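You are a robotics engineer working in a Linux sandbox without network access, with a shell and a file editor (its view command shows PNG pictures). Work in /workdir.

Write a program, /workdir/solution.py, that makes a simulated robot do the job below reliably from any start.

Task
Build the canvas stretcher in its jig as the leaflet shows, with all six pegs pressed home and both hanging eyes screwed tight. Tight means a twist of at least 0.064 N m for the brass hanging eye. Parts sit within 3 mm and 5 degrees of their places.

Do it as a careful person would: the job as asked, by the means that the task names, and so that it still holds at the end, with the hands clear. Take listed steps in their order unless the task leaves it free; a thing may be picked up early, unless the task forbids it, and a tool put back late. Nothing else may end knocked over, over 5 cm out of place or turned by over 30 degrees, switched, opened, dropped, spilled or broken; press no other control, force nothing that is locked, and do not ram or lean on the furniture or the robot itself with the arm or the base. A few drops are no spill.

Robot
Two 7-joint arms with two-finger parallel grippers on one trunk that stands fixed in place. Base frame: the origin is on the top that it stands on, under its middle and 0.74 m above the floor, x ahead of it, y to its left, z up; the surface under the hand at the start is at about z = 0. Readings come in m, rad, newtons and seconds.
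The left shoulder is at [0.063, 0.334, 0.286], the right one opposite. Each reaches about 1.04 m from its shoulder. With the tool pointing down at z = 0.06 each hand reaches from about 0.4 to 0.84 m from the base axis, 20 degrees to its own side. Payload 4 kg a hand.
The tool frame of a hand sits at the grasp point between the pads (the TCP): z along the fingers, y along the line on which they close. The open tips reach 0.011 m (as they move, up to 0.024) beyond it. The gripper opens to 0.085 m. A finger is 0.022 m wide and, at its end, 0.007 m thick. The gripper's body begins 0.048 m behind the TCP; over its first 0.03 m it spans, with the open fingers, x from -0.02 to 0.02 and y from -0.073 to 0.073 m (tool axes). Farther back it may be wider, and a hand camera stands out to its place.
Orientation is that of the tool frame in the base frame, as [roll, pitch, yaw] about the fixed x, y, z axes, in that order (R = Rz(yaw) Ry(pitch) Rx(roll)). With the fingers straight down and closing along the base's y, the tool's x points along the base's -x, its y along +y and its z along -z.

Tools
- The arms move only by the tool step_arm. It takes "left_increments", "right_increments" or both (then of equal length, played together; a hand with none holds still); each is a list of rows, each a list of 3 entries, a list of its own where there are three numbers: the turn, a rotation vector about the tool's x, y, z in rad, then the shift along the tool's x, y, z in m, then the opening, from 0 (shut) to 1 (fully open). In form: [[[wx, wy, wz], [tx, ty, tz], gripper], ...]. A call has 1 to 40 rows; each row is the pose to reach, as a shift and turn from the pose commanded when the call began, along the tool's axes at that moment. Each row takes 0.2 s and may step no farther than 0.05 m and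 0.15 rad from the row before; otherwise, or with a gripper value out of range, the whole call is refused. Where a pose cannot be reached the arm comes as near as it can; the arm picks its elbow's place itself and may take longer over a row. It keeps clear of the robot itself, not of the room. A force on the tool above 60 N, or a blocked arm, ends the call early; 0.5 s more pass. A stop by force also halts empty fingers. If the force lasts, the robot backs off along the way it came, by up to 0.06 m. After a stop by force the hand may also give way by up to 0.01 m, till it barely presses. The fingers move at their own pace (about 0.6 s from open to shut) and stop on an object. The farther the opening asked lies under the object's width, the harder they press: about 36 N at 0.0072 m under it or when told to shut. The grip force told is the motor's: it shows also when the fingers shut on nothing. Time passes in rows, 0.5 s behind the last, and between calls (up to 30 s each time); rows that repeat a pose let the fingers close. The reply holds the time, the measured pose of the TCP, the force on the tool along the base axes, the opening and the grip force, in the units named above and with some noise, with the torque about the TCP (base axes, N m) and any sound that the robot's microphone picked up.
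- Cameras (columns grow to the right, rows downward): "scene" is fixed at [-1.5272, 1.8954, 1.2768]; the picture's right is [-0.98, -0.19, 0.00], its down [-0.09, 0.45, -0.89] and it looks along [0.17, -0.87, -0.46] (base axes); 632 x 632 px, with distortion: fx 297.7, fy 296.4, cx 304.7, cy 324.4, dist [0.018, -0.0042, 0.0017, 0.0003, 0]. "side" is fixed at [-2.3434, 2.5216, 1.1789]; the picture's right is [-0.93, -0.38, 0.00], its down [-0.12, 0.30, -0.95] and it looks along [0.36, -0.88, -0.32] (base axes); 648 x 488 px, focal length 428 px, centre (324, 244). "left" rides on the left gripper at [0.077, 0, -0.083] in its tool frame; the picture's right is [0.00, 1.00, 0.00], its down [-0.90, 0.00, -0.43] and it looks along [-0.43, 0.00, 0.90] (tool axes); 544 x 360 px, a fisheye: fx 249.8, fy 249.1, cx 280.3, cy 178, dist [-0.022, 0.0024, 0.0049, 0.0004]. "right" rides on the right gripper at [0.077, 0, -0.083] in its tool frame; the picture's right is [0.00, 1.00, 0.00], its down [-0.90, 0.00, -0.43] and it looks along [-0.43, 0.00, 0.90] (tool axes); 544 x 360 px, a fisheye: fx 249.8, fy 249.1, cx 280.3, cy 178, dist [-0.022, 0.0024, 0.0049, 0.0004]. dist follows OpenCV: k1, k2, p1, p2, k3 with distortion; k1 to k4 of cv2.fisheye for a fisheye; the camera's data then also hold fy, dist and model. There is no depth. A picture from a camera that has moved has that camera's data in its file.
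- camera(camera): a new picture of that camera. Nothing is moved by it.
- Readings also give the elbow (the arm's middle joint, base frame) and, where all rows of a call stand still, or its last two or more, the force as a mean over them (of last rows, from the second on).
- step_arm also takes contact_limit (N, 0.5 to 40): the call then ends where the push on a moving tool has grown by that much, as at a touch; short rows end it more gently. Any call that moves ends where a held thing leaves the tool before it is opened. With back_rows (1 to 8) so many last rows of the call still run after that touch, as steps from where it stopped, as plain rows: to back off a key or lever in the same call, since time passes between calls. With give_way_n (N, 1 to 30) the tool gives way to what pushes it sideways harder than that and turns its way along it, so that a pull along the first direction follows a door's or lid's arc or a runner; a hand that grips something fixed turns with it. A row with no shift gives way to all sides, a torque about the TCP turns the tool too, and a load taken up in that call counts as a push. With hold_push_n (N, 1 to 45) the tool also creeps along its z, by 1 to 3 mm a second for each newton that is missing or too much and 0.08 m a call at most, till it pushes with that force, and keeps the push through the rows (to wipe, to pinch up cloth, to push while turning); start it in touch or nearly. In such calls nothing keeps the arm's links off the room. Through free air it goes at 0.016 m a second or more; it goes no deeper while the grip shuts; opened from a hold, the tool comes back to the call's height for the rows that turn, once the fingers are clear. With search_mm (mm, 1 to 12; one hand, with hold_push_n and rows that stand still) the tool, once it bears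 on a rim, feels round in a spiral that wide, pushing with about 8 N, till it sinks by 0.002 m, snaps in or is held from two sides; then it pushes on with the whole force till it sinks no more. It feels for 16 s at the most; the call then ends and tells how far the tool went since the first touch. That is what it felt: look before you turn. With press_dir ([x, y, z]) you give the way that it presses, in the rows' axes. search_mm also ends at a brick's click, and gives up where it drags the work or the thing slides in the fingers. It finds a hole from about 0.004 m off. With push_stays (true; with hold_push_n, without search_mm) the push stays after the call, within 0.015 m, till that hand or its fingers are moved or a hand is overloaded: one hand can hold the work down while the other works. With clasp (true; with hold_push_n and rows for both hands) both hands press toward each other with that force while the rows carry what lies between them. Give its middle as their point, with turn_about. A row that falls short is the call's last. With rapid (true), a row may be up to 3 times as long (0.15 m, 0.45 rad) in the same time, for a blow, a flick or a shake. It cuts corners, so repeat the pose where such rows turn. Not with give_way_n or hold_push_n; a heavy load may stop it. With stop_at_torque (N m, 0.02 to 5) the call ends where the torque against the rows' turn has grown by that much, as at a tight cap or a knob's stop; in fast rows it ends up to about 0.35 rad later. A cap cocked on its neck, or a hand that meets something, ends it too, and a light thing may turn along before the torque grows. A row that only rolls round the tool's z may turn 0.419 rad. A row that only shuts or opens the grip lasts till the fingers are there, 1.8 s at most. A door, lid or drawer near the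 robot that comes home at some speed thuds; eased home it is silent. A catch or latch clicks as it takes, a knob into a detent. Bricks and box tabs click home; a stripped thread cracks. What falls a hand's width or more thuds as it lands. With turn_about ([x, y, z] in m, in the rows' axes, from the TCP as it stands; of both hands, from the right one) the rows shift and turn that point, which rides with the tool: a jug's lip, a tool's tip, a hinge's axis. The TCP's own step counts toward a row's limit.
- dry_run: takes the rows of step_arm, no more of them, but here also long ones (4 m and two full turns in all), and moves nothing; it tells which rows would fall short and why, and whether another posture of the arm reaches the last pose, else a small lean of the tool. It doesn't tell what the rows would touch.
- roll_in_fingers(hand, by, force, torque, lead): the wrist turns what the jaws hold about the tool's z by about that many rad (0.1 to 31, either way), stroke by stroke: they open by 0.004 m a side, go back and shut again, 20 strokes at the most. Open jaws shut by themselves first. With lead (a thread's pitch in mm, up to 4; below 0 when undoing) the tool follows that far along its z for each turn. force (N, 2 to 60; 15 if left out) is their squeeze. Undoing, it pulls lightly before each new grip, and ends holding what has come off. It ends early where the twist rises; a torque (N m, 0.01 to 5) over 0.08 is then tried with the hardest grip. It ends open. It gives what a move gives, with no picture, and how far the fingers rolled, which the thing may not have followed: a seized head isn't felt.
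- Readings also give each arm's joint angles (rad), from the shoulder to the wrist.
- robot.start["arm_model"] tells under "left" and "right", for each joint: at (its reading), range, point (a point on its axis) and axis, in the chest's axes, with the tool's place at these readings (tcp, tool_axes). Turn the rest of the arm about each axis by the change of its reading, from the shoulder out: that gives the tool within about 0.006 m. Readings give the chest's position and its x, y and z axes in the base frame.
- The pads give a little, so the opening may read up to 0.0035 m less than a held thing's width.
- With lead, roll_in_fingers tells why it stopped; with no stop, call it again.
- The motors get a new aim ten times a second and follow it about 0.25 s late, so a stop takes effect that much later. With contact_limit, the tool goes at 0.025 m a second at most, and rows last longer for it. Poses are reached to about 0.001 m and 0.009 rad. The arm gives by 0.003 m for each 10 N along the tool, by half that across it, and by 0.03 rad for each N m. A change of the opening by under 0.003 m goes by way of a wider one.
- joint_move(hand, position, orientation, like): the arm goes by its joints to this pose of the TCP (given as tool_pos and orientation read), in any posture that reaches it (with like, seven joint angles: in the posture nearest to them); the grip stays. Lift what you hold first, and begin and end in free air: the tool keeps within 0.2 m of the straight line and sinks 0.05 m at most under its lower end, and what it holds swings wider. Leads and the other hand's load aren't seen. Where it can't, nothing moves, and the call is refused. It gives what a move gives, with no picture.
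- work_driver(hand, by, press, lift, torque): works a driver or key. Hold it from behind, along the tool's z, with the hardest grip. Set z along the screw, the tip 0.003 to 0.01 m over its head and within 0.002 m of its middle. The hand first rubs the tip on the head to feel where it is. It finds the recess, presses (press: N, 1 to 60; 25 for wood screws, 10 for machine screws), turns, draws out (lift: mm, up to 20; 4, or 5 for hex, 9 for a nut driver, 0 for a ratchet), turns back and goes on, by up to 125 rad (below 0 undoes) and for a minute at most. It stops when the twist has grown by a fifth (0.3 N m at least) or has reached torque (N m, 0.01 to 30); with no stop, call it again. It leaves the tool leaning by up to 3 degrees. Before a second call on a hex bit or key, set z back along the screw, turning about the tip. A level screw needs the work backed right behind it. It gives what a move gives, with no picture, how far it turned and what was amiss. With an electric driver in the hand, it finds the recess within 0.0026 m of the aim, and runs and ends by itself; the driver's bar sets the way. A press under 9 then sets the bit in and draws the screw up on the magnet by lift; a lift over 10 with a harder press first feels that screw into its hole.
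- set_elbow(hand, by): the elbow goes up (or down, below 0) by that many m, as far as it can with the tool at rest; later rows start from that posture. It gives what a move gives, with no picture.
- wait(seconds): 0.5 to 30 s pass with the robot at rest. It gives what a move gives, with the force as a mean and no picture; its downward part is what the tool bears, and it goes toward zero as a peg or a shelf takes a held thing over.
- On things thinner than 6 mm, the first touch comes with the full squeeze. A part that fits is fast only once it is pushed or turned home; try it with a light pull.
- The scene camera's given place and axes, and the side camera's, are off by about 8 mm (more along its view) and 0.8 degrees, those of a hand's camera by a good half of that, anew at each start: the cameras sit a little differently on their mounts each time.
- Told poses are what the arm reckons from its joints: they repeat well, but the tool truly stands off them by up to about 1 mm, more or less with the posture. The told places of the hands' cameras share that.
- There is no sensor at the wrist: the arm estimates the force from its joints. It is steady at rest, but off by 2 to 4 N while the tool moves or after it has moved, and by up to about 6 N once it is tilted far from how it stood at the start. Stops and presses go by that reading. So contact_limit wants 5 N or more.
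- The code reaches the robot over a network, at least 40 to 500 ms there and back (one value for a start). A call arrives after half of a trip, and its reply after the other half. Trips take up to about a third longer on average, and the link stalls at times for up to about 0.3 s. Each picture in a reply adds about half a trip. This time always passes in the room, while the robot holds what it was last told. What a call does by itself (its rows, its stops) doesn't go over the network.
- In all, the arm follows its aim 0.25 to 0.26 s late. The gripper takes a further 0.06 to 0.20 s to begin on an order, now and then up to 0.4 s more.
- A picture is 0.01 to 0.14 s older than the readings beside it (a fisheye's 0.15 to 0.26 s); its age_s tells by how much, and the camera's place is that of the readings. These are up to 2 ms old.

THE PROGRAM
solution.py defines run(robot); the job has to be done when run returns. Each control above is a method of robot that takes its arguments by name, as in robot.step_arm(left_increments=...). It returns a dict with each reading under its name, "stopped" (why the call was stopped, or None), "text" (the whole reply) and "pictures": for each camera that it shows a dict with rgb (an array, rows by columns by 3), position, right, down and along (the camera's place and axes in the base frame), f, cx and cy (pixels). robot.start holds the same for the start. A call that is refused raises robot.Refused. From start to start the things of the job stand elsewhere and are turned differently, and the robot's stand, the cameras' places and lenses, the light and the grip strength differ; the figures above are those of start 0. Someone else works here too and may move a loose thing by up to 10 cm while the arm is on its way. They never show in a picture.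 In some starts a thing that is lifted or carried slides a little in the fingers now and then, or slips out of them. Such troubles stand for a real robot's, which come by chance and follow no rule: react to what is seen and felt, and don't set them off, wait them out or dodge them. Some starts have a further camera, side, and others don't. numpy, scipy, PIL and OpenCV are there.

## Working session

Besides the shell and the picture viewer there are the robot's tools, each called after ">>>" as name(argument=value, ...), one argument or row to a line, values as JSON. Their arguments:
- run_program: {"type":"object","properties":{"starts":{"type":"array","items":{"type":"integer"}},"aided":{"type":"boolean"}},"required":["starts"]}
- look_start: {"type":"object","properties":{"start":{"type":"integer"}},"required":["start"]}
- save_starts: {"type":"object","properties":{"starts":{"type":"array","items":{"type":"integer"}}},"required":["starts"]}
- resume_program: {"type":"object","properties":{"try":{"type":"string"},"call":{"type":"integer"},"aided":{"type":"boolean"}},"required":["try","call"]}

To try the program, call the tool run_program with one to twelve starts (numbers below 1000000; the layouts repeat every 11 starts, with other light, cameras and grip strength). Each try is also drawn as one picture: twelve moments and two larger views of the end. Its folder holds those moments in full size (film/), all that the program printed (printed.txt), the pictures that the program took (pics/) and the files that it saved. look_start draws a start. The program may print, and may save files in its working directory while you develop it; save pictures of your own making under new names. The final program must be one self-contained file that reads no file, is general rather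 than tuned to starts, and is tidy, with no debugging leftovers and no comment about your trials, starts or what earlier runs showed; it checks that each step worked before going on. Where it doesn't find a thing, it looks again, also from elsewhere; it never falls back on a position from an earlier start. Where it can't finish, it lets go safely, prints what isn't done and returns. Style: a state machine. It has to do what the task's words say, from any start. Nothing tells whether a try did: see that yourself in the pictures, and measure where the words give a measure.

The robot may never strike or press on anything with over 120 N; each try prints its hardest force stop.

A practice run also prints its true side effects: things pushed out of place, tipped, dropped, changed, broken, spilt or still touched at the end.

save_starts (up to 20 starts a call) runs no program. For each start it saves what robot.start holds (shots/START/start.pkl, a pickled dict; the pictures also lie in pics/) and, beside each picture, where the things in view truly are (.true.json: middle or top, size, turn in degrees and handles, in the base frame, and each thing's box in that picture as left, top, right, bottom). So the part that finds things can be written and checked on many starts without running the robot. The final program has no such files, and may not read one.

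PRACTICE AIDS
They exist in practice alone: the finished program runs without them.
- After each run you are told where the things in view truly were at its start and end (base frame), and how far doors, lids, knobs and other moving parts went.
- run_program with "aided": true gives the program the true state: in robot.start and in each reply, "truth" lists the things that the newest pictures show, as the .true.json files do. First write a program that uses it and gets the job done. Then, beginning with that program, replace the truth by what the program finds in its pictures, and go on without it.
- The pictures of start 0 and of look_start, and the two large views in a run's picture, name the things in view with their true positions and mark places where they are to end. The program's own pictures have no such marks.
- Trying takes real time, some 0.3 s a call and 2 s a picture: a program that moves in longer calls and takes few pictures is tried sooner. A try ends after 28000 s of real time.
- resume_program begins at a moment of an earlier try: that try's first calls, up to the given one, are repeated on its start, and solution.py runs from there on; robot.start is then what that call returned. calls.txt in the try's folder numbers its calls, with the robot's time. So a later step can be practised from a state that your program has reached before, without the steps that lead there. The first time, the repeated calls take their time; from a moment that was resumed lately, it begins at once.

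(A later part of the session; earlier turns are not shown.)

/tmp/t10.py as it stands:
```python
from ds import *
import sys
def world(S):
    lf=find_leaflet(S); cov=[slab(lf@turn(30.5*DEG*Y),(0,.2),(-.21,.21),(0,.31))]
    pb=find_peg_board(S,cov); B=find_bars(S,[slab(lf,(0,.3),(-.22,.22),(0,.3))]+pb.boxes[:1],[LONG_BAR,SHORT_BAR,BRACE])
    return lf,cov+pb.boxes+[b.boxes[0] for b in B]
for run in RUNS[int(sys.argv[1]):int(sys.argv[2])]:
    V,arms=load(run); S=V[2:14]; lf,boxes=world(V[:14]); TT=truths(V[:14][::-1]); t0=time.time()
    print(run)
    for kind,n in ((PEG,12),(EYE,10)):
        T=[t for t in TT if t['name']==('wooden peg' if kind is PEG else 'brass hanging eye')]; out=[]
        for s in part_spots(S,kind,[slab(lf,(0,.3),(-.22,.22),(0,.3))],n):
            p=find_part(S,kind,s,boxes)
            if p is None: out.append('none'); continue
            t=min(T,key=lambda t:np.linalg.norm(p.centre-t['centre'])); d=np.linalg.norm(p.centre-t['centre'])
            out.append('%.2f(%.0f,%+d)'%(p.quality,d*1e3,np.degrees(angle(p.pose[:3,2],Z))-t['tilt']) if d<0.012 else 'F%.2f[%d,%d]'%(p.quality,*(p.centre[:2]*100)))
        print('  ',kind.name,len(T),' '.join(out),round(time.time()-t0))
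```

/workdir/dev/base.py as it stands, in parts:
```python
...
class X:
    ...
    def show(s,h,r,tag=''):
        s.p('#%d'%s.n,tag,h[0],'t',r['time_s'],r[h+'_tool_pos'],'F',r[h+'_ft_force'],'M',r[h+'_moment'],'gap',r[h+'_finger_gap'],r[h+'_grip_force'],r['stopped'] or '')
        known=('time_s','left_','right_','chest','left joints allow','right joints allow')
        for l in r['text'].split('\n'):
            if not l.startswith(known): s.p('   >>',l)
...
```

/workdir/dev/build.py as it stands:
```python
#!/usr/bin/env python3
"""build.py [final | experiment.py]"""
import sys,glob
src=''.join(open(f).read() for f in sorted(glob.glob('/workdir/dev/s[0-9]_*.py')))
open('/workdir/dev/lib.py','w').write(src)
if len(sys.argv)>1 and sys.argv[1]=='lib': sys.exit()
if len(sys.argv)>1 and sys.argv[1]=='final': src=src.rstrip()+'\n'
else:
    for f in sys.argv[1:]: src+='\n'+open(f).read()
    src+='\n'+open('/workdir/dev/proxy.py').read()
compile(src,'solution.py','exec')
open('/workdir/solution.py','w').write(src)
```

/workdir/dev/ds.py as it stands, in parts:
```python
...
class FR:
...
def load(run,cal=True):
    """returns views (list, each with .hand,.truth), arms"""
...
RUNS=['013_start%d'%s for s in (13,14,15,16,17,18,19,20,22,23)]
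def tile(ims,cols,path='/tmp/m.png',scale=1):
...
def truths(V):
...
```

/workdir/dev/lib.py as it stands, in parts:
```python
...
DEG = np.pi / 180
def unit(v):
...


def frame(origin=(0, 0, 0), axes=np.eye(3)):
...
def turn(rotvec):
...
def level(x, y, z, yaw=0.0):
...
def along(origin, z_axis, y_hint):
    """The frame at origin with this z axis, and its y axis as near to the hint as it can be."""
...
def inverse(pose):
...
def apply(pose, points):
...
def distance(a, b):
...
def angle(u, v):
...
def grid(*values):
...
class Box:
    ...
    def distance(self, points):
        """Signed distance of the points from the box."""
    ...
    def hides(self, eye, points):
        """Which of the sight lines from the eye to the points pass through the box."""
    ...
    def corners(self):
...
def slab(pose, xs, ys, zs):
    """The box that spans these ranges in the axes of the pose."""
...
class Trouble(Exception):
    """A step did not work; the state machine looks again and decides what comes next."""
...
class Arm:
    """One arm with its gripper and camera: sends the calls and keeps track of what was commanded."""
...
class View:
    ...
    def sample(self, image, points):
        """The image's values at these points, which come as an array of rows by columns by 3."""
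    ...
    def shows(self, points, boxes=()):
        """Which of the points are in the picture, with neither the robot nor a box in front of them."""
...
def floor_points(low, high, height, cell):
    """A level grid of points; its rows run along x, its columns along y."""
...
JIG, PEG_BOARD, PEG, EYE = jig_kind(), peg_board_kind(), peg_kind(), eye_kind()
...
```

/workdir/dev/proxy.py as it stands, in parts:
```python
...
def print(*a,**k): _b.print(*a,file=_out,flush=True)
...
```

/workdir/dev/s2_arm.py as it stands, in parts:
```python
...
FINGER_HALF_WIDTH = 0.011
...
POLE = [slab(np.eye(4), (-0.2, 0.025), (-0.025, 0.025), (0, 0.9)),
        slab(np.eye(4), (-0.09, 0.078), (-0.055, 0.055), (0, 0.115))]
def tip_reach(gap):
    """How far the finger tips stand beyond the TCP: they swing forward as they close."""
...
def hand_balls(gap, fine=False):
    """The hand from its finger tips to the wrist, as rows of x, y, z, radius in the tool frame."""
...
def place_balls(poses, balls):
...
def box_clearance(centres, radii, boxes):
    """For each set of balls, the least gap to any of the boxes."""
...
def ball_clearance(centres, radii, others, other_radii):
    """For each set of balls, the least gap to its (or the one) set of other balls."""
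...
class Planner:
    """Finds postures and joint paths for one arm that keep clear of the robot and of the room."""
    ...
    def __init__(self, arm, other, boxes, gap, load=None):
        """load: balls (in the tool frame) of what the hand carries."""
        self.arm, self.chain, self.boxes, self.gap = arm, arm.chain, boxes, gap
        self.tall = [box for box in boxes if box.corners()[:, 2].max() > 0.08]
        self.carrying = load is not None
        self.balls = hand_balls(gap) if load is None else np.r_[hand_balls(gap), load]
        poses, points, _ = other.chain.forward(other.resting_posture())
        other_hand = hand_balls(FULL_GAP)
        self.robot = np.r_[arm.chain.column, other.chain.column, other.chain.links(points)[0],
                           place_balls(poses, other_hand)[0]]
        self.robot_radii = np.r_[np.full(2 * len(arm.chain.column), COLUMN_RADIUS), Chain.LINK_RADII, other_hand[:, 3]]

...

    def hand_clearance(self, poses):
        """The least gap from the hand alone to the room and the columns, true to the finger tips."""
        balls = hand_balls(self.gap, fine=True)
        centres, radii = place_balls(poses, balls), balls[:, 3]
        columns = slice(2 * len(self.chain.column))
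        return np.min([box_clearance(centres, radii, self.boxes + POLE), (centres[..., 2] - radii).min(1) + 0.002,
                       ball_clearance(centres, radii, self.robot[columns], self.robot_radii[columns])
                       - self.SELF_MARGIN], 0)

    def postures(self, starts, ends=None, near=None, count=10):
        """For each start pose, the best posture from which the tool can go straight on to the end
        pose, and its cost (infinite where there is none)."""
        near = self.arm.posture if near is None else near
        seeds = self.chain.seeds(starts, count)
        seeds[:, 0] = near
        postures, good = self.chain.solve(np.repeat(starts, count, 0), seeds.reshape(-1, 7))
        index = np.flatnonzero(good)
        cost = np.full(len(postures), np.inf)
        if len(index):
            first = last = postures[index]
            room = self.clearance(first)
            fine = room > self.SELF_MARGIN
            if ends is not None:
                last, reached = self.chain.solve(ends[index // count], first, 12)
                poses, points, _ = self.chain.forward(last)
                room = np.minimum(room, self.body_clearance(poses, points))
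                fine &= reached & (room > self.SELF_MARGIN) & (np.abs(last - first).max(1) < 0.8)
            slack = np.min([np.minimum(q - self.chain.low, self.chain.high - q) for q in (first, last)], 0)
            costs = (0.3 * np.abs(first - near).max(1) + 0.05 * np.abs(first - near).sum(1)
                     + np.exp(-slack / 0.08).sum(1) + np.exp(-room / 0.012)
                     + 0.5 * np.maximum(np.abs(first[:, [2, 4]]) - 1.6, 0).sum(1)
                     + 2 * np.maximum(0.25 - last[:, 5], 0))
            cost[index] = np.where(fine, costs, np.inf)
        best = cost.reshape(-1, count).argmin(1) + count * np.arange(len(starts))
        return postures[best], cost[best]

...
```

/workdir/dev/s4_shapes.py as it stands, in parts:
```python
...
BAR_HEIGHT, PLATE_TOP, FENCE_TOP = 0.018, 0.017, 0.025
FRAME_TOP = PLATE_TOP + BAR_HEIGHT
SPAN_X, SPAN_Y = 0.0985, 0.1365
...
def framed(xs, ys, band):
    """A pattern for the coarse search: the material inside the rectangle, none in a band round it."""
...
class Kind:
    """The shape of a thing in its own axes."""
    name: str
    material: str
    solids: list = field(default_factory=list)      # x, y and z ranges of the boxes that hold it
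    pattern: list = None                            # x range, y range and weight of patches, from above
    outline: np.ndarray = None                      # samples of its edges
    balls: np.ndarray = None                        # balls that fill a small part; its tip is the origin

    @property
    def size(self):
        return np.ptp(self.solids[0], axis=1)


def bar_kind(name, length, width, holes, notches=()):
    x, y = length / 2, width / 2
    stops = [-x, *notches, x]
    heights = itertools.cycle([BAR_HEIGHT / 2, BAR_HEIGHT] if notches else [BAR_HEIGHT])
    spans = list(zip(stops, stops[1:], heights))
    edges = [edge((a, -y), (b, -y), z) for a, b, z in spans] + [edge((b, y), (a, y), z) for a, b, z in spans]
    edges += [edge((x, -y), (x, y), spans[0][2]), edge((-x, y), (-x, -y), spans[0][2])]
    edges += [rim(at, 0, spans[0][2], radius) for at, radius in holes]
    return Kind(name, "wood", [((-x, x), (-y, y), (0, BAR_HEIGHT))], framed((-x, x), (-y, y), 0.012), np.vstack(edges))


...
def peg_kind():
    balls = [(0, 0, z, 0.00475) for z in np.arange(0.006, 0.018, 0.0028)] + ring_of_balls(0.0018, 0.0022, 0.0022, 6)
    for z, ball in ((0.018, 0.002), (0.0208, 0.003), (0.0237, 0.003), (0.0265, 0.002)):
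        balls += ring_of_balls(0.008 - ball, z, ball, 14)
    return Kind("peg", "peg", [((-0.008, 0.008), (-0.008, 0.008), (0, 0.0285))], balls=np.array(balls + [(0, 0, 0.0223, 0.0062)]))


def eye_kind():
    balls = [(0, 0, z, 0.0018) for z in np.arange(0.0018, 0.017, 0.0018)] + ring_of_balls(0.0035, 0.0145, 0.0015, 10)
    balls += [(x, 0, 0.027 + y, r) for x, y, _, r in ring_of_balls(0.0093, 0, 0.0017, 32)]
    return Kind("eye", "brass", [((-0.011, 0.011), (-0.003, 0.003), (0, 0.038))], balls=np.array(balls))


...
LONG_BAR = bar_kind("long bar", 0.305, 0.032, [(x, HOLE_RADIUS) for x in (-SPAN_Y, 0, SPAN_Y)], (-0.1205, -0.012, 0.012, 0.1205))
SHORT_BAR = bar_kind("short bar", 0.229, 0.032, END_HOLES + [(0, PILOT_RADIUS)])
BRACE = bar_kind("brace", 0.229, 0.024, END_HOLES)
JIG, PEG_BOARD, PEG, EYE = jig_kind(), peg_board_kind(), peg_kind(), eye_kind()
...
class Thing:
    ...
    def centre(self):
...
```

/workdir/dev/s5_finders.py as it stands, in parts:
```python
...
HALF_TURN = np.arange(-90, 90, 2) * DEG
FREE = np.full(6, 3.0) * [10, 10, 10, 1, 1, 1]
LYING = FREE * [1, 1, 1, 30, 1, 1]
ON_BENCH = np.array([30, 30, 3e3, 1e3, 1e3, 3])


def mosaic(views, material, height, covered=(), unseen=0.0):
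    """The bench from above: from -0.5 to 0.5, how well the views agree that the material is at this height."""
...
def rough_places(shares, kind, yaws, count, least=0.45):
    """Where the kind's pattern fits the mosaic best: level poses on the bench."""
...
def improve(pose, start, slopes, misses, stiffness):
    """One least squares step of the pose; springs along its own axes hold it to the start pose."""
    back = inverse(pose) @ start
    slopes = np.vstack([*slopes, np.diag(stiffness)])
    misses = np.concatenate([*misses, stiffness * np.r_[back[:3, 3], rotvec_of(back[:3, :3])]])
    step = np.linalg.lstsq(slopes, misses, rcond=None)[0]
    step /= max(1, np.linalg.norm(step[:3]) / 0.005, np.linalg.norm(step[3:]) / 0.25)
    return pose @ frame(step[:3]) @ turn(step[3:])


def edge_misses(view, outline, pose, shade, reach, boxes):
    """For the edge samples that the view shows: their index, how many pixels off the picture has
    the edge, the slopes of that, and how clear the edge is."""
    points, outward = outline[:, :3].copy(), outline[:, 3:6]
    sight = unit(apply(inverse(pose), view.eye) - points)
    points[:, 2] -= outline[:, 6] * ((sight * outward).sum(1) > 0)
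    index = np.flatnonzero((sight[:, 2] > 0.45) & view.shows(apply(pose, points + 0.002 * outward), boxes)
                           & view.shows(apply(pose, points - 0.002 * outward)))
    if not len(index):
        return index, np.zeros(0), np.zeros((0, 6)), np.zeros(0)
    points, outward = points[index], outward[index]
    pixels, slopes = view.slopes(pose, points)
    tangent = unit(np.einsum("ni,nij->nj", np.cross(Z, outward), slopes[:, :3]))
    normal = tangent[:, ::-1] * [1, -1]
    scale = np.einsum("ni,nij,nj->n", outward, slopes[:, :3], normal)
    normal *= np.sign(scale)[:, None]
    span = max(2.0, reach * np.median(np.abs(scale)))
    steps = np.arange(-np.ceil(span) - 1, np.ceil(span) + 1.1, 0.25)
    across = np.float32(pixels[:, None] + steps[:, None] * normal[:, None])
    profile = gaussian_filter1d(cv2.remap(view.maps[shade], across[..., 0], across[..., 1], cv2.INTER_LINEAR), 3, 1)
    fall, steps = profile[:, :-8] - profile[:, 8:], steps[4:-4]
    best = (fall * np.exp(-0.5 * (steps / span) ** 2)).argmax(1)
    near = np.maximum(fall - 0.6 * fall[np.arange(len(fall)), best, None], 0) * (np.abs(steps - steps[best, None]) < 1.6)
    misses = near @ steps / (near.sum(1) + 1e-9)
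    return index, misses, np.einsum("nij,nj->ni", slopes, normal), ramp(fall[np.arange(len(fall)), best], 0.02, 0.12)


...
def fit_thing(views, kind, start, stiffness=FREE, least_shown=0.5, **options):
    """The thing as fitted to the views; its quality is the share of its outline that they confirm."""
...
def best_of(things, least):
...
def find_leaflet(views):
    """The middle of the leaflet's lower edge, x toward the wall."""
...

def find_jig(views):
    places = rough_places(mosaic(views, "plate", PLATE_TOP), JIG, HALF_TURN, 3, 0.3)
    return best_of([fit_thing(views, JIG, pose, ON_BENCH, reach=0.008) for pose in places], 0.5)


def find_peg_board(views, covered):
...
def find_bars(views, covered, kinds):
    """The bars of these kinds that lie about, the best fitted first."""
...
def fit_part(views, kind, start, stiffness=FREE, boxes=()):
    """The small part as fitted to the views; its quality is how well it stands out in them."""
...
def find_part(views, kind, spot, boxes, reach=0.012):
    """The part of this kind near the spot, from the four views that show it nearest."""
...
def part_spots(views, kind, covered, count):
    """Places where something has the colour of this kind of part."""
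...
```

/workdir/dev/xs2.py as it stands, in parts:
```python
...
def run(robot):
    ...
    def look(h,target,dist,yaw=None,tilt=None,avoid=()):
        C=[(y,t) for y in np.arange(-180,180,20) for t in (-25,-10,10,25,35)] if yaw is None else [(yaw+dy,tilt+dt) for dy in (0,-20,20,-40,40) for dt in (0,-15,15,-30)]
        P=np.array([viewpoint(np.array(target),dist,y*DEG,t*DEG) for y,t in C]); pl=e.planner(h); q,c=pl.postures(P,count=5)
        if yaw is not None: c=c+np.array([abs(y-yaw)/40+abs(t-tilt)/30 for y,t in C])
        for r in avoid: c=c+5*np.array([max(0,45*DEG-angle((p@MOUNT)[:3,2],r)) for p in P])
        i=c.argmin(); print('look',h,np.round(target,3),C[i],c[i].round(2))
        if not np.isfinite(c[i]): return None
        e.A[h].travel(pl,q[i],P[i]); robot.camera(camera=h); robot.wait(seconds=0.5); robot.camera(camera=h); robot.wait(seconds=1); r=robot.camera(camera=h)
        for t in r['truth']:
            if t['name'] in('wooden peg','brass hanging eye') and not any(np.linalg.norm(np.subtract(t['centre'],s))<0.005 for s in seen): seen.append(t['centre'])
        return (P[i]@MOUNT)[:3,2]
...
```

```bash
cd /workdir
python3 - <<'E'
p='/workdir/dev/s5_finders.py'; s=open(p).read()
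s=s.replace('''FREE = np.full(6, 3.0) * [10, 10, 10, 1, 1, 1]
LYING = FREE * [1, 1, 1, 30, 1, 1]
ON_BENCH = np.array([30, 30, 3e3, 1e3, 1e3, 3])
''','''

def springs(millimetres, degrees, anchor=np.eye(4)):
    """What holds a fit to its start: how far it may well shift along and turn about the axes of
    the anchor, which is a frame in the thing's own axes."""
    axes, origin = anchor[:3, :3].T, anchor[:3, 3]
    to_anchor = np.block([[axes, -axes @ np.cross(np.eye(3), origin)], [np.zeros((3, 3)), axes]])
    return to_anchor * 2.5 / np.r_[np.multiply(millimetres, 0.001), np.multiply(degrees, DEG)][:, None]


FREE = springs((80, 80, 80), (45, 45, 45))
LYING = springs((80, 80, 80), (1.5, 45, 45))
ON_BENCH = springs((80, 80, 0.8), (0.15, 0.15, 45))
''')
s=s.replace('''    """One least squares step of the pose; springs along its own axes hold it to the start pose."""''','''    """One least squares step of the pose; the springs hold it to the start pose."""''')
s=s.replace("np.vstack([*slopes, np.diag(stiffness)])","np.vstack([*slopes, stiffness])").replace("stiffness * np.r_[back","stiffness @ np.r_[back")
s=s.replace("sight[:, 2] > 0.45","sight[:, 2] > 0.35")
open(p,'w').write(s)

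p='/workdir/dev/s2_arm.py'; s=open(p).read()
a=s.index("    def hand_clearance"); b=s.index("    def postures(")
s=s[:a]+'''    def hand_clearance(self, poses, gaps):
        """The least gap from the hand alone to the room and the columns, true to the finger tips."""
        balls = np.vstack([hand_balls(gap, fine=True) for gap in gaps])
        centres, radii = place_balls(poses, balls), balls[:, 3]
        large, columns = radii > 0, slice(2 * len(self.chain.column))
        least = np.minimum((centres[..., 2] - radii).min(1) - 0.001, ball_clearance(
            centres[:, large], radii[large], self.robot[columns], self.robot_radii[columns]) - self.SELF_MARGIN)
        for box in self.boxes + POLE:
            near = box.distance(poses[:, :3, 3]) < np.where(box in self.tall + POLE, 0.35, 0.16)
            least[near] = np.minimum(least[near], box_clearance(centres[near], radii + 0.003 * large, [box]))
        return least

'''.replace(" - 0.001, ball_clearance("," , ball_clearance(").replace(".min(1) , ball",".min(1), ball")+s[b:]
s=s.replace("self.arm, self.chain, self.boxes, self.gap = arm, arm.chain, boxes, gap","self.arm, self.chain, self.boxes = arm, arm.chain, boxes")
open(p,'w').write(s)

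p='/workdir/dev/s4_shapes.py'; s=open(p).read()
s=s.replace('''    balls: np.ndarray = None                        # balls that fill a small part; its tip is the origin
''','''    balls: np.ndarray = None                        # balls that fill it; a small part's tip is its origin
    hold: float = 0.0                               # how far from its tip a small part is gripped
    width: float = 0.0                              # its width between the jaws
''')
s=s.replace('''    return Kind(name, "wood", [((-x, x), (-y, y), (0, BAR_HEIGHT))], framed((-x, x), (-y, y), 0.012), np.vstack(edges))''',
'''    balls = grid(np.linspace(0.008 - x, x - 0.008, 14), (0.008 - y, y - 0.008), [BAR_HEIGHT / 2], [0.011])
    return Kind(name, "wood", [((-x, x), (-y, y), (0, BAR_HEIGHT))], framed((-x, x), (-y, y), 0.012),
                np.vstack(edges), balls, width=width)''')
s=s.replace('''    return Kind("peg", "peg", [((-0.008, 0.008), (-0.008, 0.008), (0, 0.0285))], balls=np.array(balls + [(0, 0, 0.0223, 0.0062)]))''',
'''    return Kind("peg", "peg", [((-0.008, 0.008), (-0.008, 0.008), (0, 0.0285))],
                balls=np.array(balls + [(0, 0, 0.0223, 0.0062)]), hold=0.0223, width=0.016)''')
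s=s.replace('''    return Kind("eye", "brass", [((-0.011, 0.011), (-0.003, 0.003), (0, 0.038))], balls=np.array(balls))''',
'''    return Kind("eye", "brass", [((-0.011, 0.011), (-0.003, 0.003), (0, 0.038))],
                balls=np.array(balls), hold=0.027, width=0.022)''')
s+='''
    def carried(self, pose):
        """The thing in the base frame, if its own pose is given in the axes of this pose."""
        return Thing(self.kind, pose @ self.pose, self.quality)
'''
open(p,'w').write(s)
E
cat > dev/s6_scene.py <<'E'


# ------------------------------------------------------------------------------------- the scene

LEAFLET_LEAN, LEAFLET_HALF_WIDTH = 30.5 * DEG, 0.22
SHANK = {PEG: 0.016, EYE: 0.013}        # how deep a part's tip is in its hole at the end
SET_IN = {PEG: 0.009, EYE: 0.008}       # how deep it goes in without force

# The places of the parts in the jig's axes, in the leaflet's order.
SEATS = ([Thing(LONG_BAR, level(x, 0, PLATE_TOP, np.pi / 2)) for x in (-SPAN_X, SPAN_X)]
         + [Thing(SHORT_BAR, level(0, y, PLATE_TOP)) for y in (SPAN_Y, -SPAN_Y)]
         + [Thing(BRACE, level(0, 0, PLATE_TOP))]
         + [Thing(PEG, level(x, y, FRAME_TOP - SHANK[PEG])) for y in (SPAN_Y, 0, -SPAN_Y) for x in (-SPAN_X, SPAN_X)]
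         + [Thing(EYE, level(0, y, FRAME_TOP - SHANK[EYE])) for y in (SPAN_Y, -SPAN_Y)])
BAR_SEATS, HOLES = SEATS[:5], SEATS[5:]


class Scene:
    """What is known of the bench: the room, the jig with what sits in it, and the loose things."""

    def __init__(self):
        self.leaflet = self.jig = self.board = None
        self.loose = []
        self.filled = {}        # seat -> the thing in it, in the jig's axes
        self.done = set()       # seats whose bar lies home, whose peg is pressed or whose eye is tight

    def place(self, seat):
        return seat.carried(self.jig.pose)

    def free_seats(self, kind):
        return [seat for seat in SEATS if seat.kind is kind and seat not in self.filled]

    def room(self):
        """The leaning leaflet, the shelf above it and the wall behind it."""
        if self.leaflet is None:
            return []
        front = self.leaflet[0, 3]
        return [slab(self.leaflet @ turn(LEAFLET_LEAN * Y), (0, 0.2), (-LEAFLET_HALF_WIDTH, LEAFLET_HALF_WIDTH), (0, 0.31)),
                slab(np.eye(4), (front - 0.015, 1), (-2, 2), (0.62, 0.7)),
                slab(np.eye(4), (front + 0.21, 1), (-2, 2), (0, 1))]

    def leaflet_cover(self):
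        """The part of the bench that the leaflet takes up or hides."""
        return [slab(self.leaflet, (0, 0.3), (-LEAFLET_HALF_WIDTH, LEAFLET_HALF_WIDTH), (0, 0.3))]

    def boxes(self, *without):
        """Everything that is in the way, but for these things or seats."""
        things = [thing for thing in (self.jig, self.board, *self.loose) if thing and thing not in without]
        things += [thing.carried(self.jig.pose) for seat, thing in self.filled.items() if seat not in without]
        return self.room() + [box for thing in things for box in thing.boxes]

    def fill(self, seat, thing):
        self.filled[seat] = thing.carried(inverse(self.jig.pose))

    def empty(self, seat):
        self.filled.pop(seat, None)
        self.done.discard(seat)

    def bar_in(self, views, seat):
        """The bar that the views show lying home in the seat, or None."""
        place = self.place(seat)
        above = [box for other in BAR_SEATS if other in self.filled and seat.kind is LONG_BAR and other.kind is not LONG_BAR
                 for box in self.place(other).boxes]
        heads = [box for hole in HOLES if hole in self.filled for box in self.place(hole).boxes]
        bar = fit_thing(views, seat.kind, place.pose, LYING, 0.25, reach=0.004, boxes=above + heads)
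        off = np.abs(bar.boxes[0].corners() - place.boxes[0].corners()).max()
        return bar if bar.quality > 0.55 and off < 0.0045 else None

    def part_in(self, views, hole):
        """The peg or eye that the views show standing in the hole, or None."""
        place, boxes = self.place(hole), self.boxes(hole)
        starts = [place.pose @ level(0, 0, 0.002, yaw) for yaw in ([0] if hole.kind is PEG else np.arange(0, 180, 30) * DEG)]
        upright = springs((5, 5, 10), (3, 3, 60))
        part = best_of([fit_part(views, hole.kind, start, upright, boxes) for start in starts], 0.5)
        if part is None:
            return None
        *aside, proud = apply(inverse(place.pose), apply(part.pose, SHANK[hole.kind] * Z)) - SHANK[hole.kind] * Z
        return part if np.hypot(*aside) < 0.005 and -0.004 < proud < 0.013 and part.pose[2, 2] > 0.95 else None

    def read(self, views):
        """Finds everything anew in the views of a survey."""
        self.leaflet = found(find_leaflet(views), self.leaflet)
        if self.leaflet is None:
            raise Trouble("the leaflet is not to be seen")
        jig = find_jig(views, self.jig, [] if self.jig is None else self.boxes(self.jig, *self.loose))
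        if jig is None:
            raise Trouble("the jig is not to be seen")
        self.jig, self.loose = jig, []
        self.board = find_peg_board(views, self.leaflet_cover())
        self.read_seats(views)
        missing = [kind for kind in (LONG_BAR, SHORT_BAR, BRACE) if self.free_seats(kind)]
        covered = self.leaflet_cover() + (self.board.boxes[:1] if self.board else [])
        self.loose = find_bars(views, covered + [self.place(seat).boxes[0] for seat in self.filled], missing)
        for kind in (PEG, EYE):
            if self.free_seats(kind):
                self.loose += self.loose_parts(views, kind, 12)

    def read_seats(self, views):
        for seat in BAR_SEATS[::-1]:
            if self.bar_in(views, seat):
                self.filled[seat] = seat
                self.done.add(seat)
            elif not any(hole in self.done for hole in HOLES):
                self.empty(seat)
        for hole in HOLES if all(seat in self.filled for seat in BAR_SEATS) else ():
            part = self.part_in(views, hole)
            if part:
                self.fill(hole, part)
            elif hole not in self.done:
                self.empty(hole)

    def loose_parts(self, views, kind, count):
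        """The parts of this kind that lie about; those that only one view shows are mere hints."""
        boxes, parts = self.boxes(*[thing for thing in self.loose if thing.kind is kind]), []
        taken = [self.place(seat).centre for seat in self.filled if seat.kind is kind]
        for spot in part_spots(views, kind, self.leaflet_cover(), count):
            part = find_part(views, kind, spot, boxes)
            if part and part.quality > 0.5 and all(np.linalg.norm(part.centre - other) > 0.014 for other in taken):
                parts.append(part)
                taken.append(part.centre)
        return parts

    def follow(self, views):
        """Takes up small shifts of the jig and the peg board that the views show."""
        for thing in filter(None, (self.jig, self.board)):
            boxes = self.boxes(thing)
            shown = np.any([view.shows(apply(thing.pose, thing.kind.outline[:, :3]), boxes) for view in views], 0).mean()
            if shown > 0.3:
                fit = fit_thing(views, thing.kind, thing.pose, NUDGED, 0.1, boxes=boxes)
                if fit.quality < 0.45:
                    raise Trouble(f"the {thing.kind.name} is no longer where it was")
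                thing.pose = fit.pose


def found(new, old):
    return old if new is None else new
E
python3 - <<'E'
p='/workdir/dev/s5_finders.py'; s=open(p).read()
s=s.replace('''def find_jig(views):
    places = rough_places(mosaic(views, "plate", PLATE_TOP), JIG, HALF_TURN, 3, 0.3)
    return best_of([fit_thing(views, JIG, pose, ON_BENCH, reach=0.008) for pose in places], 0.5)''','''def find_jig(views, last_seen=None, boxes=()):
    places = rough_places(mosaic(views, "plate", PLATE_TOP), JIG, HALF_TURN, 4, 0.15)
    fits = [fit_thing(views, JIG, pose, ON_BENCH, reach=0.008) for pose in places]
    if last_seen:
        fits.append(fit_thing(views, JIG, last_seen.pose, ON_BENCH, boxes=boxes))
    return best_of(fits, 0.5)''')
s=s.replace("ON_BENCH = springs((80, 80, 0.8), (0.15, 0.15, 45))\n","ON_BENCH = springs((80, 80, 0.8), (0.15, 0.15, 45))\nNUDGED = springs((4, 4, 0.5), (0.1, 0.1, 0.7))\n")
open(p,'w').write(s)
E
cat > dev/s7_grasps.py <<'E'


# ------------------------------------------------------------------------------------- grasps

HOVER = 0.05            # how far above a grasp the hand looks at it
ABOVE_SEAT = 0.036      # how far above its seat a bar is looked at
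ABOVE_HOLE = 0.022      # how far above the frame a small part's tip is looked at
TOUCH = 0.002           # finger tips may come down on what is under them, so they are checked this much higher
RELEASE = 0.011         # how much wider than a thing the jaws open to let it go
DOWN = turn(np.pi * Y)


@dataclass(eq=False)
class Grasp:
    arm: Arm
    thing: Thing
    pose: np.ndarray        # of the tool, as the jaws shut
    gap: float              # of the jaws, on the way there
    posture: np.ndarray     # of the arm, hovering above it
    seat: Thing             # where the thing goes, or None if it has to be laid aside first
    cost: float


def raised(poses, height):
    return frame(height * Z) @ poses


def tight(clearance, scale=0.0025):
    """The cost of passing so closely."""
    return np.where(clearance > 0.0012, 1.5 * np.exp(-np.maximum(clearance, 0) / scale), np.inf)


def bar_grasps(bar):
    """Tool poses across the bar, beside its middle so that the camera sees that, and their costs."""
    bite = min(0.013, bar.centre[2] + BAR_HEIGHT / 2 - 0.0075)
    height = BAR_HEIGHT - bite + tip_reach(bar.kind.width)
    options = grid((-0.05, -0.027, 0.027, 0.05), (0, np.pi))
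    poses = np.array([bar.pose @ level(x, 0, height, yaw) @ DOWN for x, yaw in options])
    camera_side = np.sign(options[:, 0] * np.cos(options[:, 1]))
    return poses, 20 * np.abs(options[:, 0]) - 0.1 * camera_side


def part_grasps(part):
    """Tool poses whose pads close on a peg's head or across an eye's ring, and their costs."""
    kind, axis = part.kind, part.pose[:3, 2]
    hold = apply(part.pose, kind.hold * Z)
    if kind is PEG:
        normal, first = axis, unit(np.cross(axis, Z + 1e-6 * X))
    else:
        normal, first = part.pose[:3, 1], part.pose[:3, 0]
    pads = grid((0, -0.005, 0.005, -0.009, 0.009), (0.007, 0.004, 0.002))
    margins = np.minimum(FINGER_HALF_WIDTH - np.abs(pads[:, 0]), pads[:, 1])
    offsets = np.array([frame((x, 0, bite - tip_reach(kind.width))) for x, bite in pads])
    poses, costs = [], []
    for spin in np.arange(0, 360, 15) * DEG:
        jaws = apply(turn(spin * normal), first)
        if abs(jaws[2]) < 0.5 and abs(jaws @ axis) < 0.75:
            for lean in np.arange(-60, 61, 15) * DEG:
                poses.append(along(hold, jaws[2] * jaws - Z, jaws) @ turn(lean * Y) @ offsets)
                costs.append(1 - margins / 0.007 + 1.5 * abs(jaws @ axis) + 1.5 * abs(jaws[2]) + 0.3 * abs(lean))
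    return np.reshape(poses, (-1, len(pads), 4, 4)), np.reshape(costs, (-1, len(pads)))


def resting(part, boxes):
    """The part, raised out of the bench if it was fitted too low, and a box for what it rests on."""
    balls = part.balls
    lowest = (balls[:, 2] - balls[:, 3]).min()
    part = Thing(part.kind, raised(part.pose, max(0, -lowest)), part.quality)
    return part, slab(frame(part.centre * [1, 1, 0]), (-0.05, 0.05), (-0.05, 0.05), (-0.01, max(0, lowest - 0.001)))


def load_of(held):
    """A few balls that stand for the held thing."""
    if held.kind in SHANK:
        return np.c_[apply(held.pose, np.outer((0.005, 0.014, held.kind.hold), Z)), (0.005, 0.006, held.kind.width / 2)]
    return held.balls


def seat_goals(scene, held, seat):
    """Tool poses that put the held thing at its seat (a small part with its tip on the hole), and the hover height."""
    place = scene.place(seat).pose
    if held.kind in SHANK:
        place, yaws, hover = raised(place, SHANK[held.kind]), np.arange(0, 360, 20) * DEG, ABOVE_HOLE
    else:
        yaws, hover = (0, np.pi), ABOVE_SEAT
    return np.array([place @ turn(yaw * Z) @ inverse(held.pose) for yaw in yaws]), hover


def best_goal(planner, goals, hover, depth, width, costs=0.0, near=None):
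    """The cheapest of the goals that the hand fits and the arm reaches: index, hover posture, cost."""
    lowest = raised(goals, -depth)
    costs = costs + tight(planner.hand_clearance(raised(lowest, TOUCH), (width, width + RELEASE)), 0.004)
    index = np.argsort(costs)[:min(40, np.isfinite(costs).sum())]
    if not len(index):
        return None, None, np.inf
    postures, reach = planner.postures(raised(goals[index], hover), lowest[index], near, count=6)
    best = (costs[index] + reach).argmin()
    return index[best], postures[best], costs[index][best] + reach[best]


def aside_goals(scene, arm, held, start):
    """Tool poses that lay the held small part on a free spot of the bench near the start, and their costs."""
    spots = floor_points((0.2, -0.6), (0.66, 0.5), 0, 0.03).reshape(-1, 3)
    room = np.min([box.distance(spots) for box in scene.boxes() + scene.leaflet_cover()], 0)
    reach = np.linalg.norm(spots - arm.chain.column[0], axis=1)
    costs = np.linalg.norm(spots - start, axis=1) + 4 * np.maximum(0.08 - room, 0) + 2 * np.abs(reach - 0.45)
    best = np.argsort(np.where(room > 0.04, costs, np.inf))[:3]
    tilt, height = (np.pi / 2, 0.008) if held.kind is PEG else (97 * DEG, 0.003)
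    lying = [frame(height * Z) @ turn(side * tilt * X) @ frame(-held.kind.hold * Z) for side in (-1, 1)]
    options = list(itertools.product(best, np.arange(0, 360, 45) * DEG, lying))
    goals = np.array([frame(spots[i]) @ turn(yaw * Z) @ pose @ inverse(held.pose) for i, yaw, pose in options])
    return goals, np.array([costs[i] for i, _, _ in options]) + 2 * (1 + goals[:, 2, 2])


def gripped(thing, tool):
    """The thing in the tool's axes, once the jaws have centred it and squared it to the pads."""
    pose, kind = inverse(tool) @ thing.pose, thing.kind
    if kind is PEG:
        axes = along((0, 0, 0), pose[:3, 2] * [1, 0, 1], Y) @ turn(np.pi / 2 * Z)
    elif kind is EYE:
        axes = frame(axes=pose[:3, :3])
    else:
        axes = along((0, 0, 0), pose[:3, 2] * [1, 0, 1], np.sign(pose[1, 1]) * Y)
    return Thing(kind, frame(apply(pose, kind.hold * Z) * [1, 0, 1]) @ axes @ frame(-kind.hold * Z))


def plan_grasp(scene, arm, other, thing, direct=True):
    """The best grasp with which this arm can bring the thing to a seat (direct) or lay it aside, or None."""
    kind, boxes = thing.kind, scene.boxes(thing)
    if kind in SHANK:
        thing, floor = resting(thing, boxes)
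        poses, costs = part_grasps(thing)
        slant = np.arccos(np.clip(-poses[:, 0, :3, 2] @ thing.pose[:3, 2], -1, 1))
        usable = slant < (80 if direct else 180) * DEG
        poses, costs = poses[usable], costs[usable] + direct * slant[usable, None] ** 2
        boxes, spares = boxes + [floor], (0.014, 0.008)
    else:
        poses, costs = (values[:, None] for values in bar_grasps(thing))
        spares = (0.02, 0.013, 0.009, 0.006)
    if not len(poses):
        return None
    planner = Planner(arm, other, boxes, kind.width + spares[0])
    flat = raised(poses.reshape(-1, 4, 4), TOUCH)
    fits = np.array([(tight(planner.hand_clearance(flat, (kind.width, kind.width + spare))) + tight(spare / 2))
                     .reshape(costs.shape) + costs for spare in spares])
    choices = [(attitude, *np.unravel_index(fits[:, attitude].argmin(), fits[:, attitude].shape))
               for attitude in np.flatnonzero(np.isfinite(fits.min((0, 2))))]
    if not choices:
        return None
    tools = np.array([poses[attitude, pad] for attitude, _, pad in choices])
    postures, totals = planner.postures(raised(tools, HOVER), tools, count=6)
    totals += [fits[spare, attitude, pad] for attitude, spare, pad in choices]
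    grasps = []
    for i in np.argsort(totals)[:min(12, np.isfinite(totals).sum())]:
        held = gripped(thing, tools[i])
        carrying = Planner(arm, other, scene.boxes(thing), kind.width, load_of(held))
        for seat in scene.free_seats(kind) if direct else [None]:
            if seat:
                goals, hover = seat_goals(scene, held, seat)
                _, _, cost = best_goal(carrying, goals, hover, SET_IN.get(kind, 0), kind.width, near=postures[i])
            else:
                goals, extra = aside_goals(scene, arm, held, thing.centre)
                _, _, cost = best_goal(carrying, goals, HOVER, 0, kind.width, extra, near=postures[i])
            if np.isfinite(cost):
                grasps.append(Grasp(arm, thing, tools[i], kind.width + spares[choices[i][1]], postures[i], seat, totals[i] + cost))
                break
        if len(grasps) == 4:
            break
    return min(grasps, key=lambda grasp: grasp.cost, default=None)
E
cat > /tmp/t12.py <<'E'
from ds import *
import sys,builtins
for run in RUNS[int(sys.argv[1]):int(sys.argv[2])]:
    V,arms=load(run); sc=Scene(); t0=time.time(); sc.read(V[2:14]); print(run,len(sc.loose),len(sc.filled),round(time.time()-t0))
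    pickle.dump(dict(leaflet=sc.leaflet,jig=sc.jig.pose,board=sc.board.pose,loose=[(t.kind.name,t.pose,t.quality) for t in sc.loose]),open(f'/tmp/sc_{run}.pkl','wb'))
E
dev/py /tmp/t12.py 0 5 > /tmp/a.txt 2>&1 & sleep 2; dev/py /tmp/t12.py 5 10 > /tmp/b.txt 2>&1; wait; cat /tmp/a.txt /tmp/b.txt
```

```text
013_start13 14 0 48
013_start14 12 0 30
013_start15 14 0 39
013_start16 14 0 38
013_start17 13 0 34
013_start18 13 0 32
013_start19 13 0 37
013_start20 12 0 31
013_start22 14 0 42
013_start23 14 0 42
```

```bash
cd /workdir && cat >> dev/ds.py <<'E'
KINDS={k.name:k for k in (LONG_BAR,SHORT_BAR,BRACE,PEG,EYE)}
def scene_of(run):
    d=pickle.load(open(f'/tmp/sc_{run}.pkl','rb')); sc=Scene(); sc.leaflet=d['leaflet']; sc.jig=Thing(JIG,d['jig']); sc.board=Thing(PEG_BOARD,d['board'])
    sc.loose=[Thing(KINDS[n],p,q) for n,p,q in d['loose']]; return sc
def arms_of(run):
    st=pickle.load(open(f'/workdir/runs/{run}/log.pkl','rb'))[0][2]; rd=dict(st); return {h:Arm(FR(st),h,rd) for h in('left','right')}
E
cat > /tmp/t13.py <<'E'
from ds import *
import sys
for run in RUNS[int(sys.argv[1]):int(sys.argv[2])]:
    sc=scene_of(run); A=arms_of(run); O={'left':A['right'],'right':A['left']}; print(run)
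    for h,y in (('left',.55),('right',-.62)):
        P=np.array([level(.25,y,.2,a)@DOWN for a in np.arange(-3,3,.5)]); q,c=Planner(A[h],O[h],sc.boxes(),.03).postures(P); A[h].park=q[c.argmin()]
    for kind in KINDS.values():
        for t in [t for t in sc.loose if t.kind is kind]:
            t0=time.time(); hs=['left','right'] if t.centre[1]>0 else ['right','left']
            for direct,h in itertools.product((True,False),hs):
                g=plan_grasp(sc,A[h],O[h],t,direct)
                if g: break
            s='  %s q%.2f %s t%d'%(kind.name,t.quality,(t.centre*1e3).round().astype(int),np.degrees(angle(t.pose[:3,2],Z)))
            if g:
                hp=apply(inverse(g.pose)@g.thing.pose,kind.hold*Z)
                if kind in SHANK and (g.cost>3 or not direct or h=='left' or kind is EYE) or g.cost>3.5: print(s,h,direct,'cost %.1f lean %d gap %d pad %.0f,%.0f  %.1fs'%(g.cost,np.degrees(angle(g.pose[:3,2],-Z)),g.gap*1e3,hp[0]*1e3,(tip_reach(kind.width)-hp[2])*1e3,time.time()-t0))
                if g.seat and kind is not PEG and kind is not EYE: sc.filled[g.seat]=g.seat
            else: print(s,'NONE %.1fs'%(time.time()-t0))
            sc.loose.remove(t)
        if kind is PEG:
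            for s in sc.free_seats(PEG): sc.filled[s]=s
E
export OMP_NUM_THREADS=1 OPENBLAS_NUM_THREADS=1; dev/py /tmp/t13.py 0 5 > /tmp/a.txt 2>&1 & sleep 2; dev/py /tmp/t13.py 5 10 > /tmp/b.txt 2>&1; wait; cat /tmp/a.txt /tmp/b.txt
```

```text
013_start13
  peg q0.92 [ 376 -528    7] t82 right True cost 4.4 lean 61 gap 30 pad -9,2  0.6s
  peg q0.81 [ 179 -214   28] t174 NONE 4.1s
  peg q0.81 [ 149 -318   16] t2 right True cost 3.2 lean 45 gap 30 pad 0,7  1.7s
  peg q0.68 [489 203   6] t87 left False cost 2.0 lean 15 gap 30 pad -5,4  2.1s
  eye q0.83 [ 480 -251    4] t80 right True cost 7.1 lean 60 gap 36 pad -9,2  0.4s
  eye q0.73 [ 307 -476   30] t5 right True cost 1.8 lean 15 gap 36 pad -5,7  0.5s
013_start14
  eye q0.91 [ 489 -498    7] t67 right True cost 4.1 lean 30 gap 36 pad 9,2  0.5s
  eye q0.86 [ 216 -480    3] t97 NONE 0.9s
013_start15
  peg q0.82 [ 165 -319   15] t0 right True cost 3.1 lean 45 gap 30 pad -0,7  1.7s
  eye q0.91 [ 520 -472    5] t103 right True cost 6.6 lean 30 gap 36 pad 9,2  0.4s
  eye q0.88 [ 455 -518    5] t88 NONE 1.3s
  eye q0.52 [393 183   8] t15 left True cost 1.0 lean 0 gap 36 pad -0,7  1.0s
013_start16
  peg q0.89 [ 457 -488    7] t87 right False cost 2.2 lean 15 gap 30 pad 5,4  1.5s
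  peg q0.77 [ 195 -392   19] t3 right True cost 3.4 lean 45 gap 30 pad 9,4  1.6s
  eye q0.82 [ 174 -262    7] t88 left True cost 7.3 lean 15 gap 36 pad 9,2  1.1s
  eye q0.83 [ 422 -311   10] t96 left True cost 5.3 lean 30 gap 36 pad 9,2  0.9s
  eye q0.68 [ 243 -299   15] t94 right False cost 5.9 lean 30 gap 36 pad 9,2  2.6s
013_start17
  peg q0.79 [ 329 -538    8] t87 right True cost 4.8 lean 61 gap 30 pad -9,2  0.7s
  peg q0.76 [ 275 -536   15] t175 NONE 2.2s
  eye q0.78 [ 517 -143    4] t98 right False cost 4.0 lean 6 gap 36 pad 0,2  2.2s
  eye q0.93 [ 221 -507    8] t117 right True cost 6.1 lean 60 gap 36 pad -9,2  0.3s
013_start18
  peg q0.91 [ 150 -413    7] t82 right True cost 3.9 lean 61 gap 30 pad -9,2  0.4s
  peg q0.78 [ 166 -224   35] t169 NONE 3.8s
  peg q0.75 [ 151 -325   21] t8 right True cost 3.4 lean 45 gap 30 pad 0,7  1.8s
  eye q0.79 [ 458 -391   11] t102 NONE 1.3s
  eye q0.75 [ 236 -541    4] t85 right False cost 3.6 lean 18 gap 36 pad -9,2  1.2s
013_start19
  peg q0.91 [ 167 -408   13] t113 right False cost 5.2 lean 60 gap 24 pad -9,2  1.0s
  peg q0.90 [ 297 -389   19] t1 right True cost 3.5 lean 15 gap 30 pad -5,7  1.2s
  peg q0.87 [ 360 -547   12] t177 NONE 2.0s
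  eye q0.88 [ 135 -335    4] t96 NONE 2.4s
  eye q0.93 [ 122 -464    4] t105 right True cost 4.3 lean 60 gap 36 pad -9,2  0.3s
013_start20
  peg q0.80 [ 243 -547   15] t178 NONE 1.8s
  eye q0.82 [ 203 -316    4] t98 NONE 2.3s
  eye q0.88 [ 311 -518    5] t84 NONE 1.1s
013_start22
  peg q0.88 [ 479 -482    8] t88 right False cost 1.9 lean 15 gap 30 pad -5,4  1.7s
  eye q0.77 [ 156 -250    2] t86 right True cost 6.2 lean 45 gap 36 pad -9,2  0.7s
  eye q0.82 [ 478 -406    3] t95 right False cost 3.7 lean 6 gap 36 pad 0,2  1.2s
  eye q0.65 [256 183  11] t18 left True cost 2.4 lean 5 gap 36 pad -0,7  0.8s
013_start23
  eye q0.92 [ 483 -514    6] t108 right False cost 4.1 lean 6 gap 36 pad 9,2  1.4s
  eye q0.83 [ 488 -283    5] t73 right True cost 4.8 lean 30 gap 36 pad 9,2  0.9s
  eye q0.51 [ 730 -681   -1] t97 right False cost 6.0 lean 45 gap 36 pad 9,2  0.8s
```

```bash
cd /workdir && cat > /tmp/t14.py <<'E'
from ds import *
import sys
ims=[]
for run in RUNS:
    V,arms=load(run); sc=scene_of(run); T=[t for t in truths(V[::-1]) if t['name'] in('wooden peg','brass hanging eye')]
    sc.loose=[t for t in sc.loose if t.kind not in SHANK]; boxes=sc.boxes(); P=[]
    for t in T:
        kind=PEG if 'peg' in t['name'] else EYE; c=np.array(t['centre'])
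        vs=sorted(V[14:],key=lambda v:angle(c-v.eye,v.pose[:3,2]))[:2]
        p=find_part(vs+V[8:14],kind,c,boxes)
        if p is None or p.quality<0.6: print(run,'no',t['name'],c); continue
        P.append(p)
        if kind is EYE:
            pts=floor_points(c[:2]-.045,c[:2]+.045,0.004,0.0004); v=max(vs,key=lambda v:unit(v.eye-c)[2]); im=v.sample(v.rgb,pts)
            for b in sc.board.boxes+sc.jig.boxes[:1]:
                im[np.abs(b.distance(pts*[1,1,0]+[0,0,b.pose[2,3]+b.half[2]+1e-4])-.0004)<.00025]=(255,0,255)
            cv2.putText(im,'%s t%d z%.0f r%d'%(run[-2:],np.degrees(angle(p.pose[:3,2],Z)),apply(p.pose,.027*Z)[2]*1e3,np.degrees(np.arcsin(p.pose[2,0]))),(3,15),0,.5,(0,255,255),1); ims.append(im)
    d=pickle.load(open(f'/tmp/sc_{run}.pkl','rb')); d['loose']=[(t.kind.name,t.pose,t.quality) for t in sc.loose+P]; pickle.dump(d,open(f'/tmp/sc_{run}.pkl','wb'))
tile(ims,7)
E
dev/py /tmp/t14.py
```

```text
013_start17 no wooden peg [ 0.382 -0.566  0.008]
013_start18 no wooden peg [ 0.405 -0.545  0.008]
013_start19 no brass hanging eye [ 0.092 -0.382  0.004]
```

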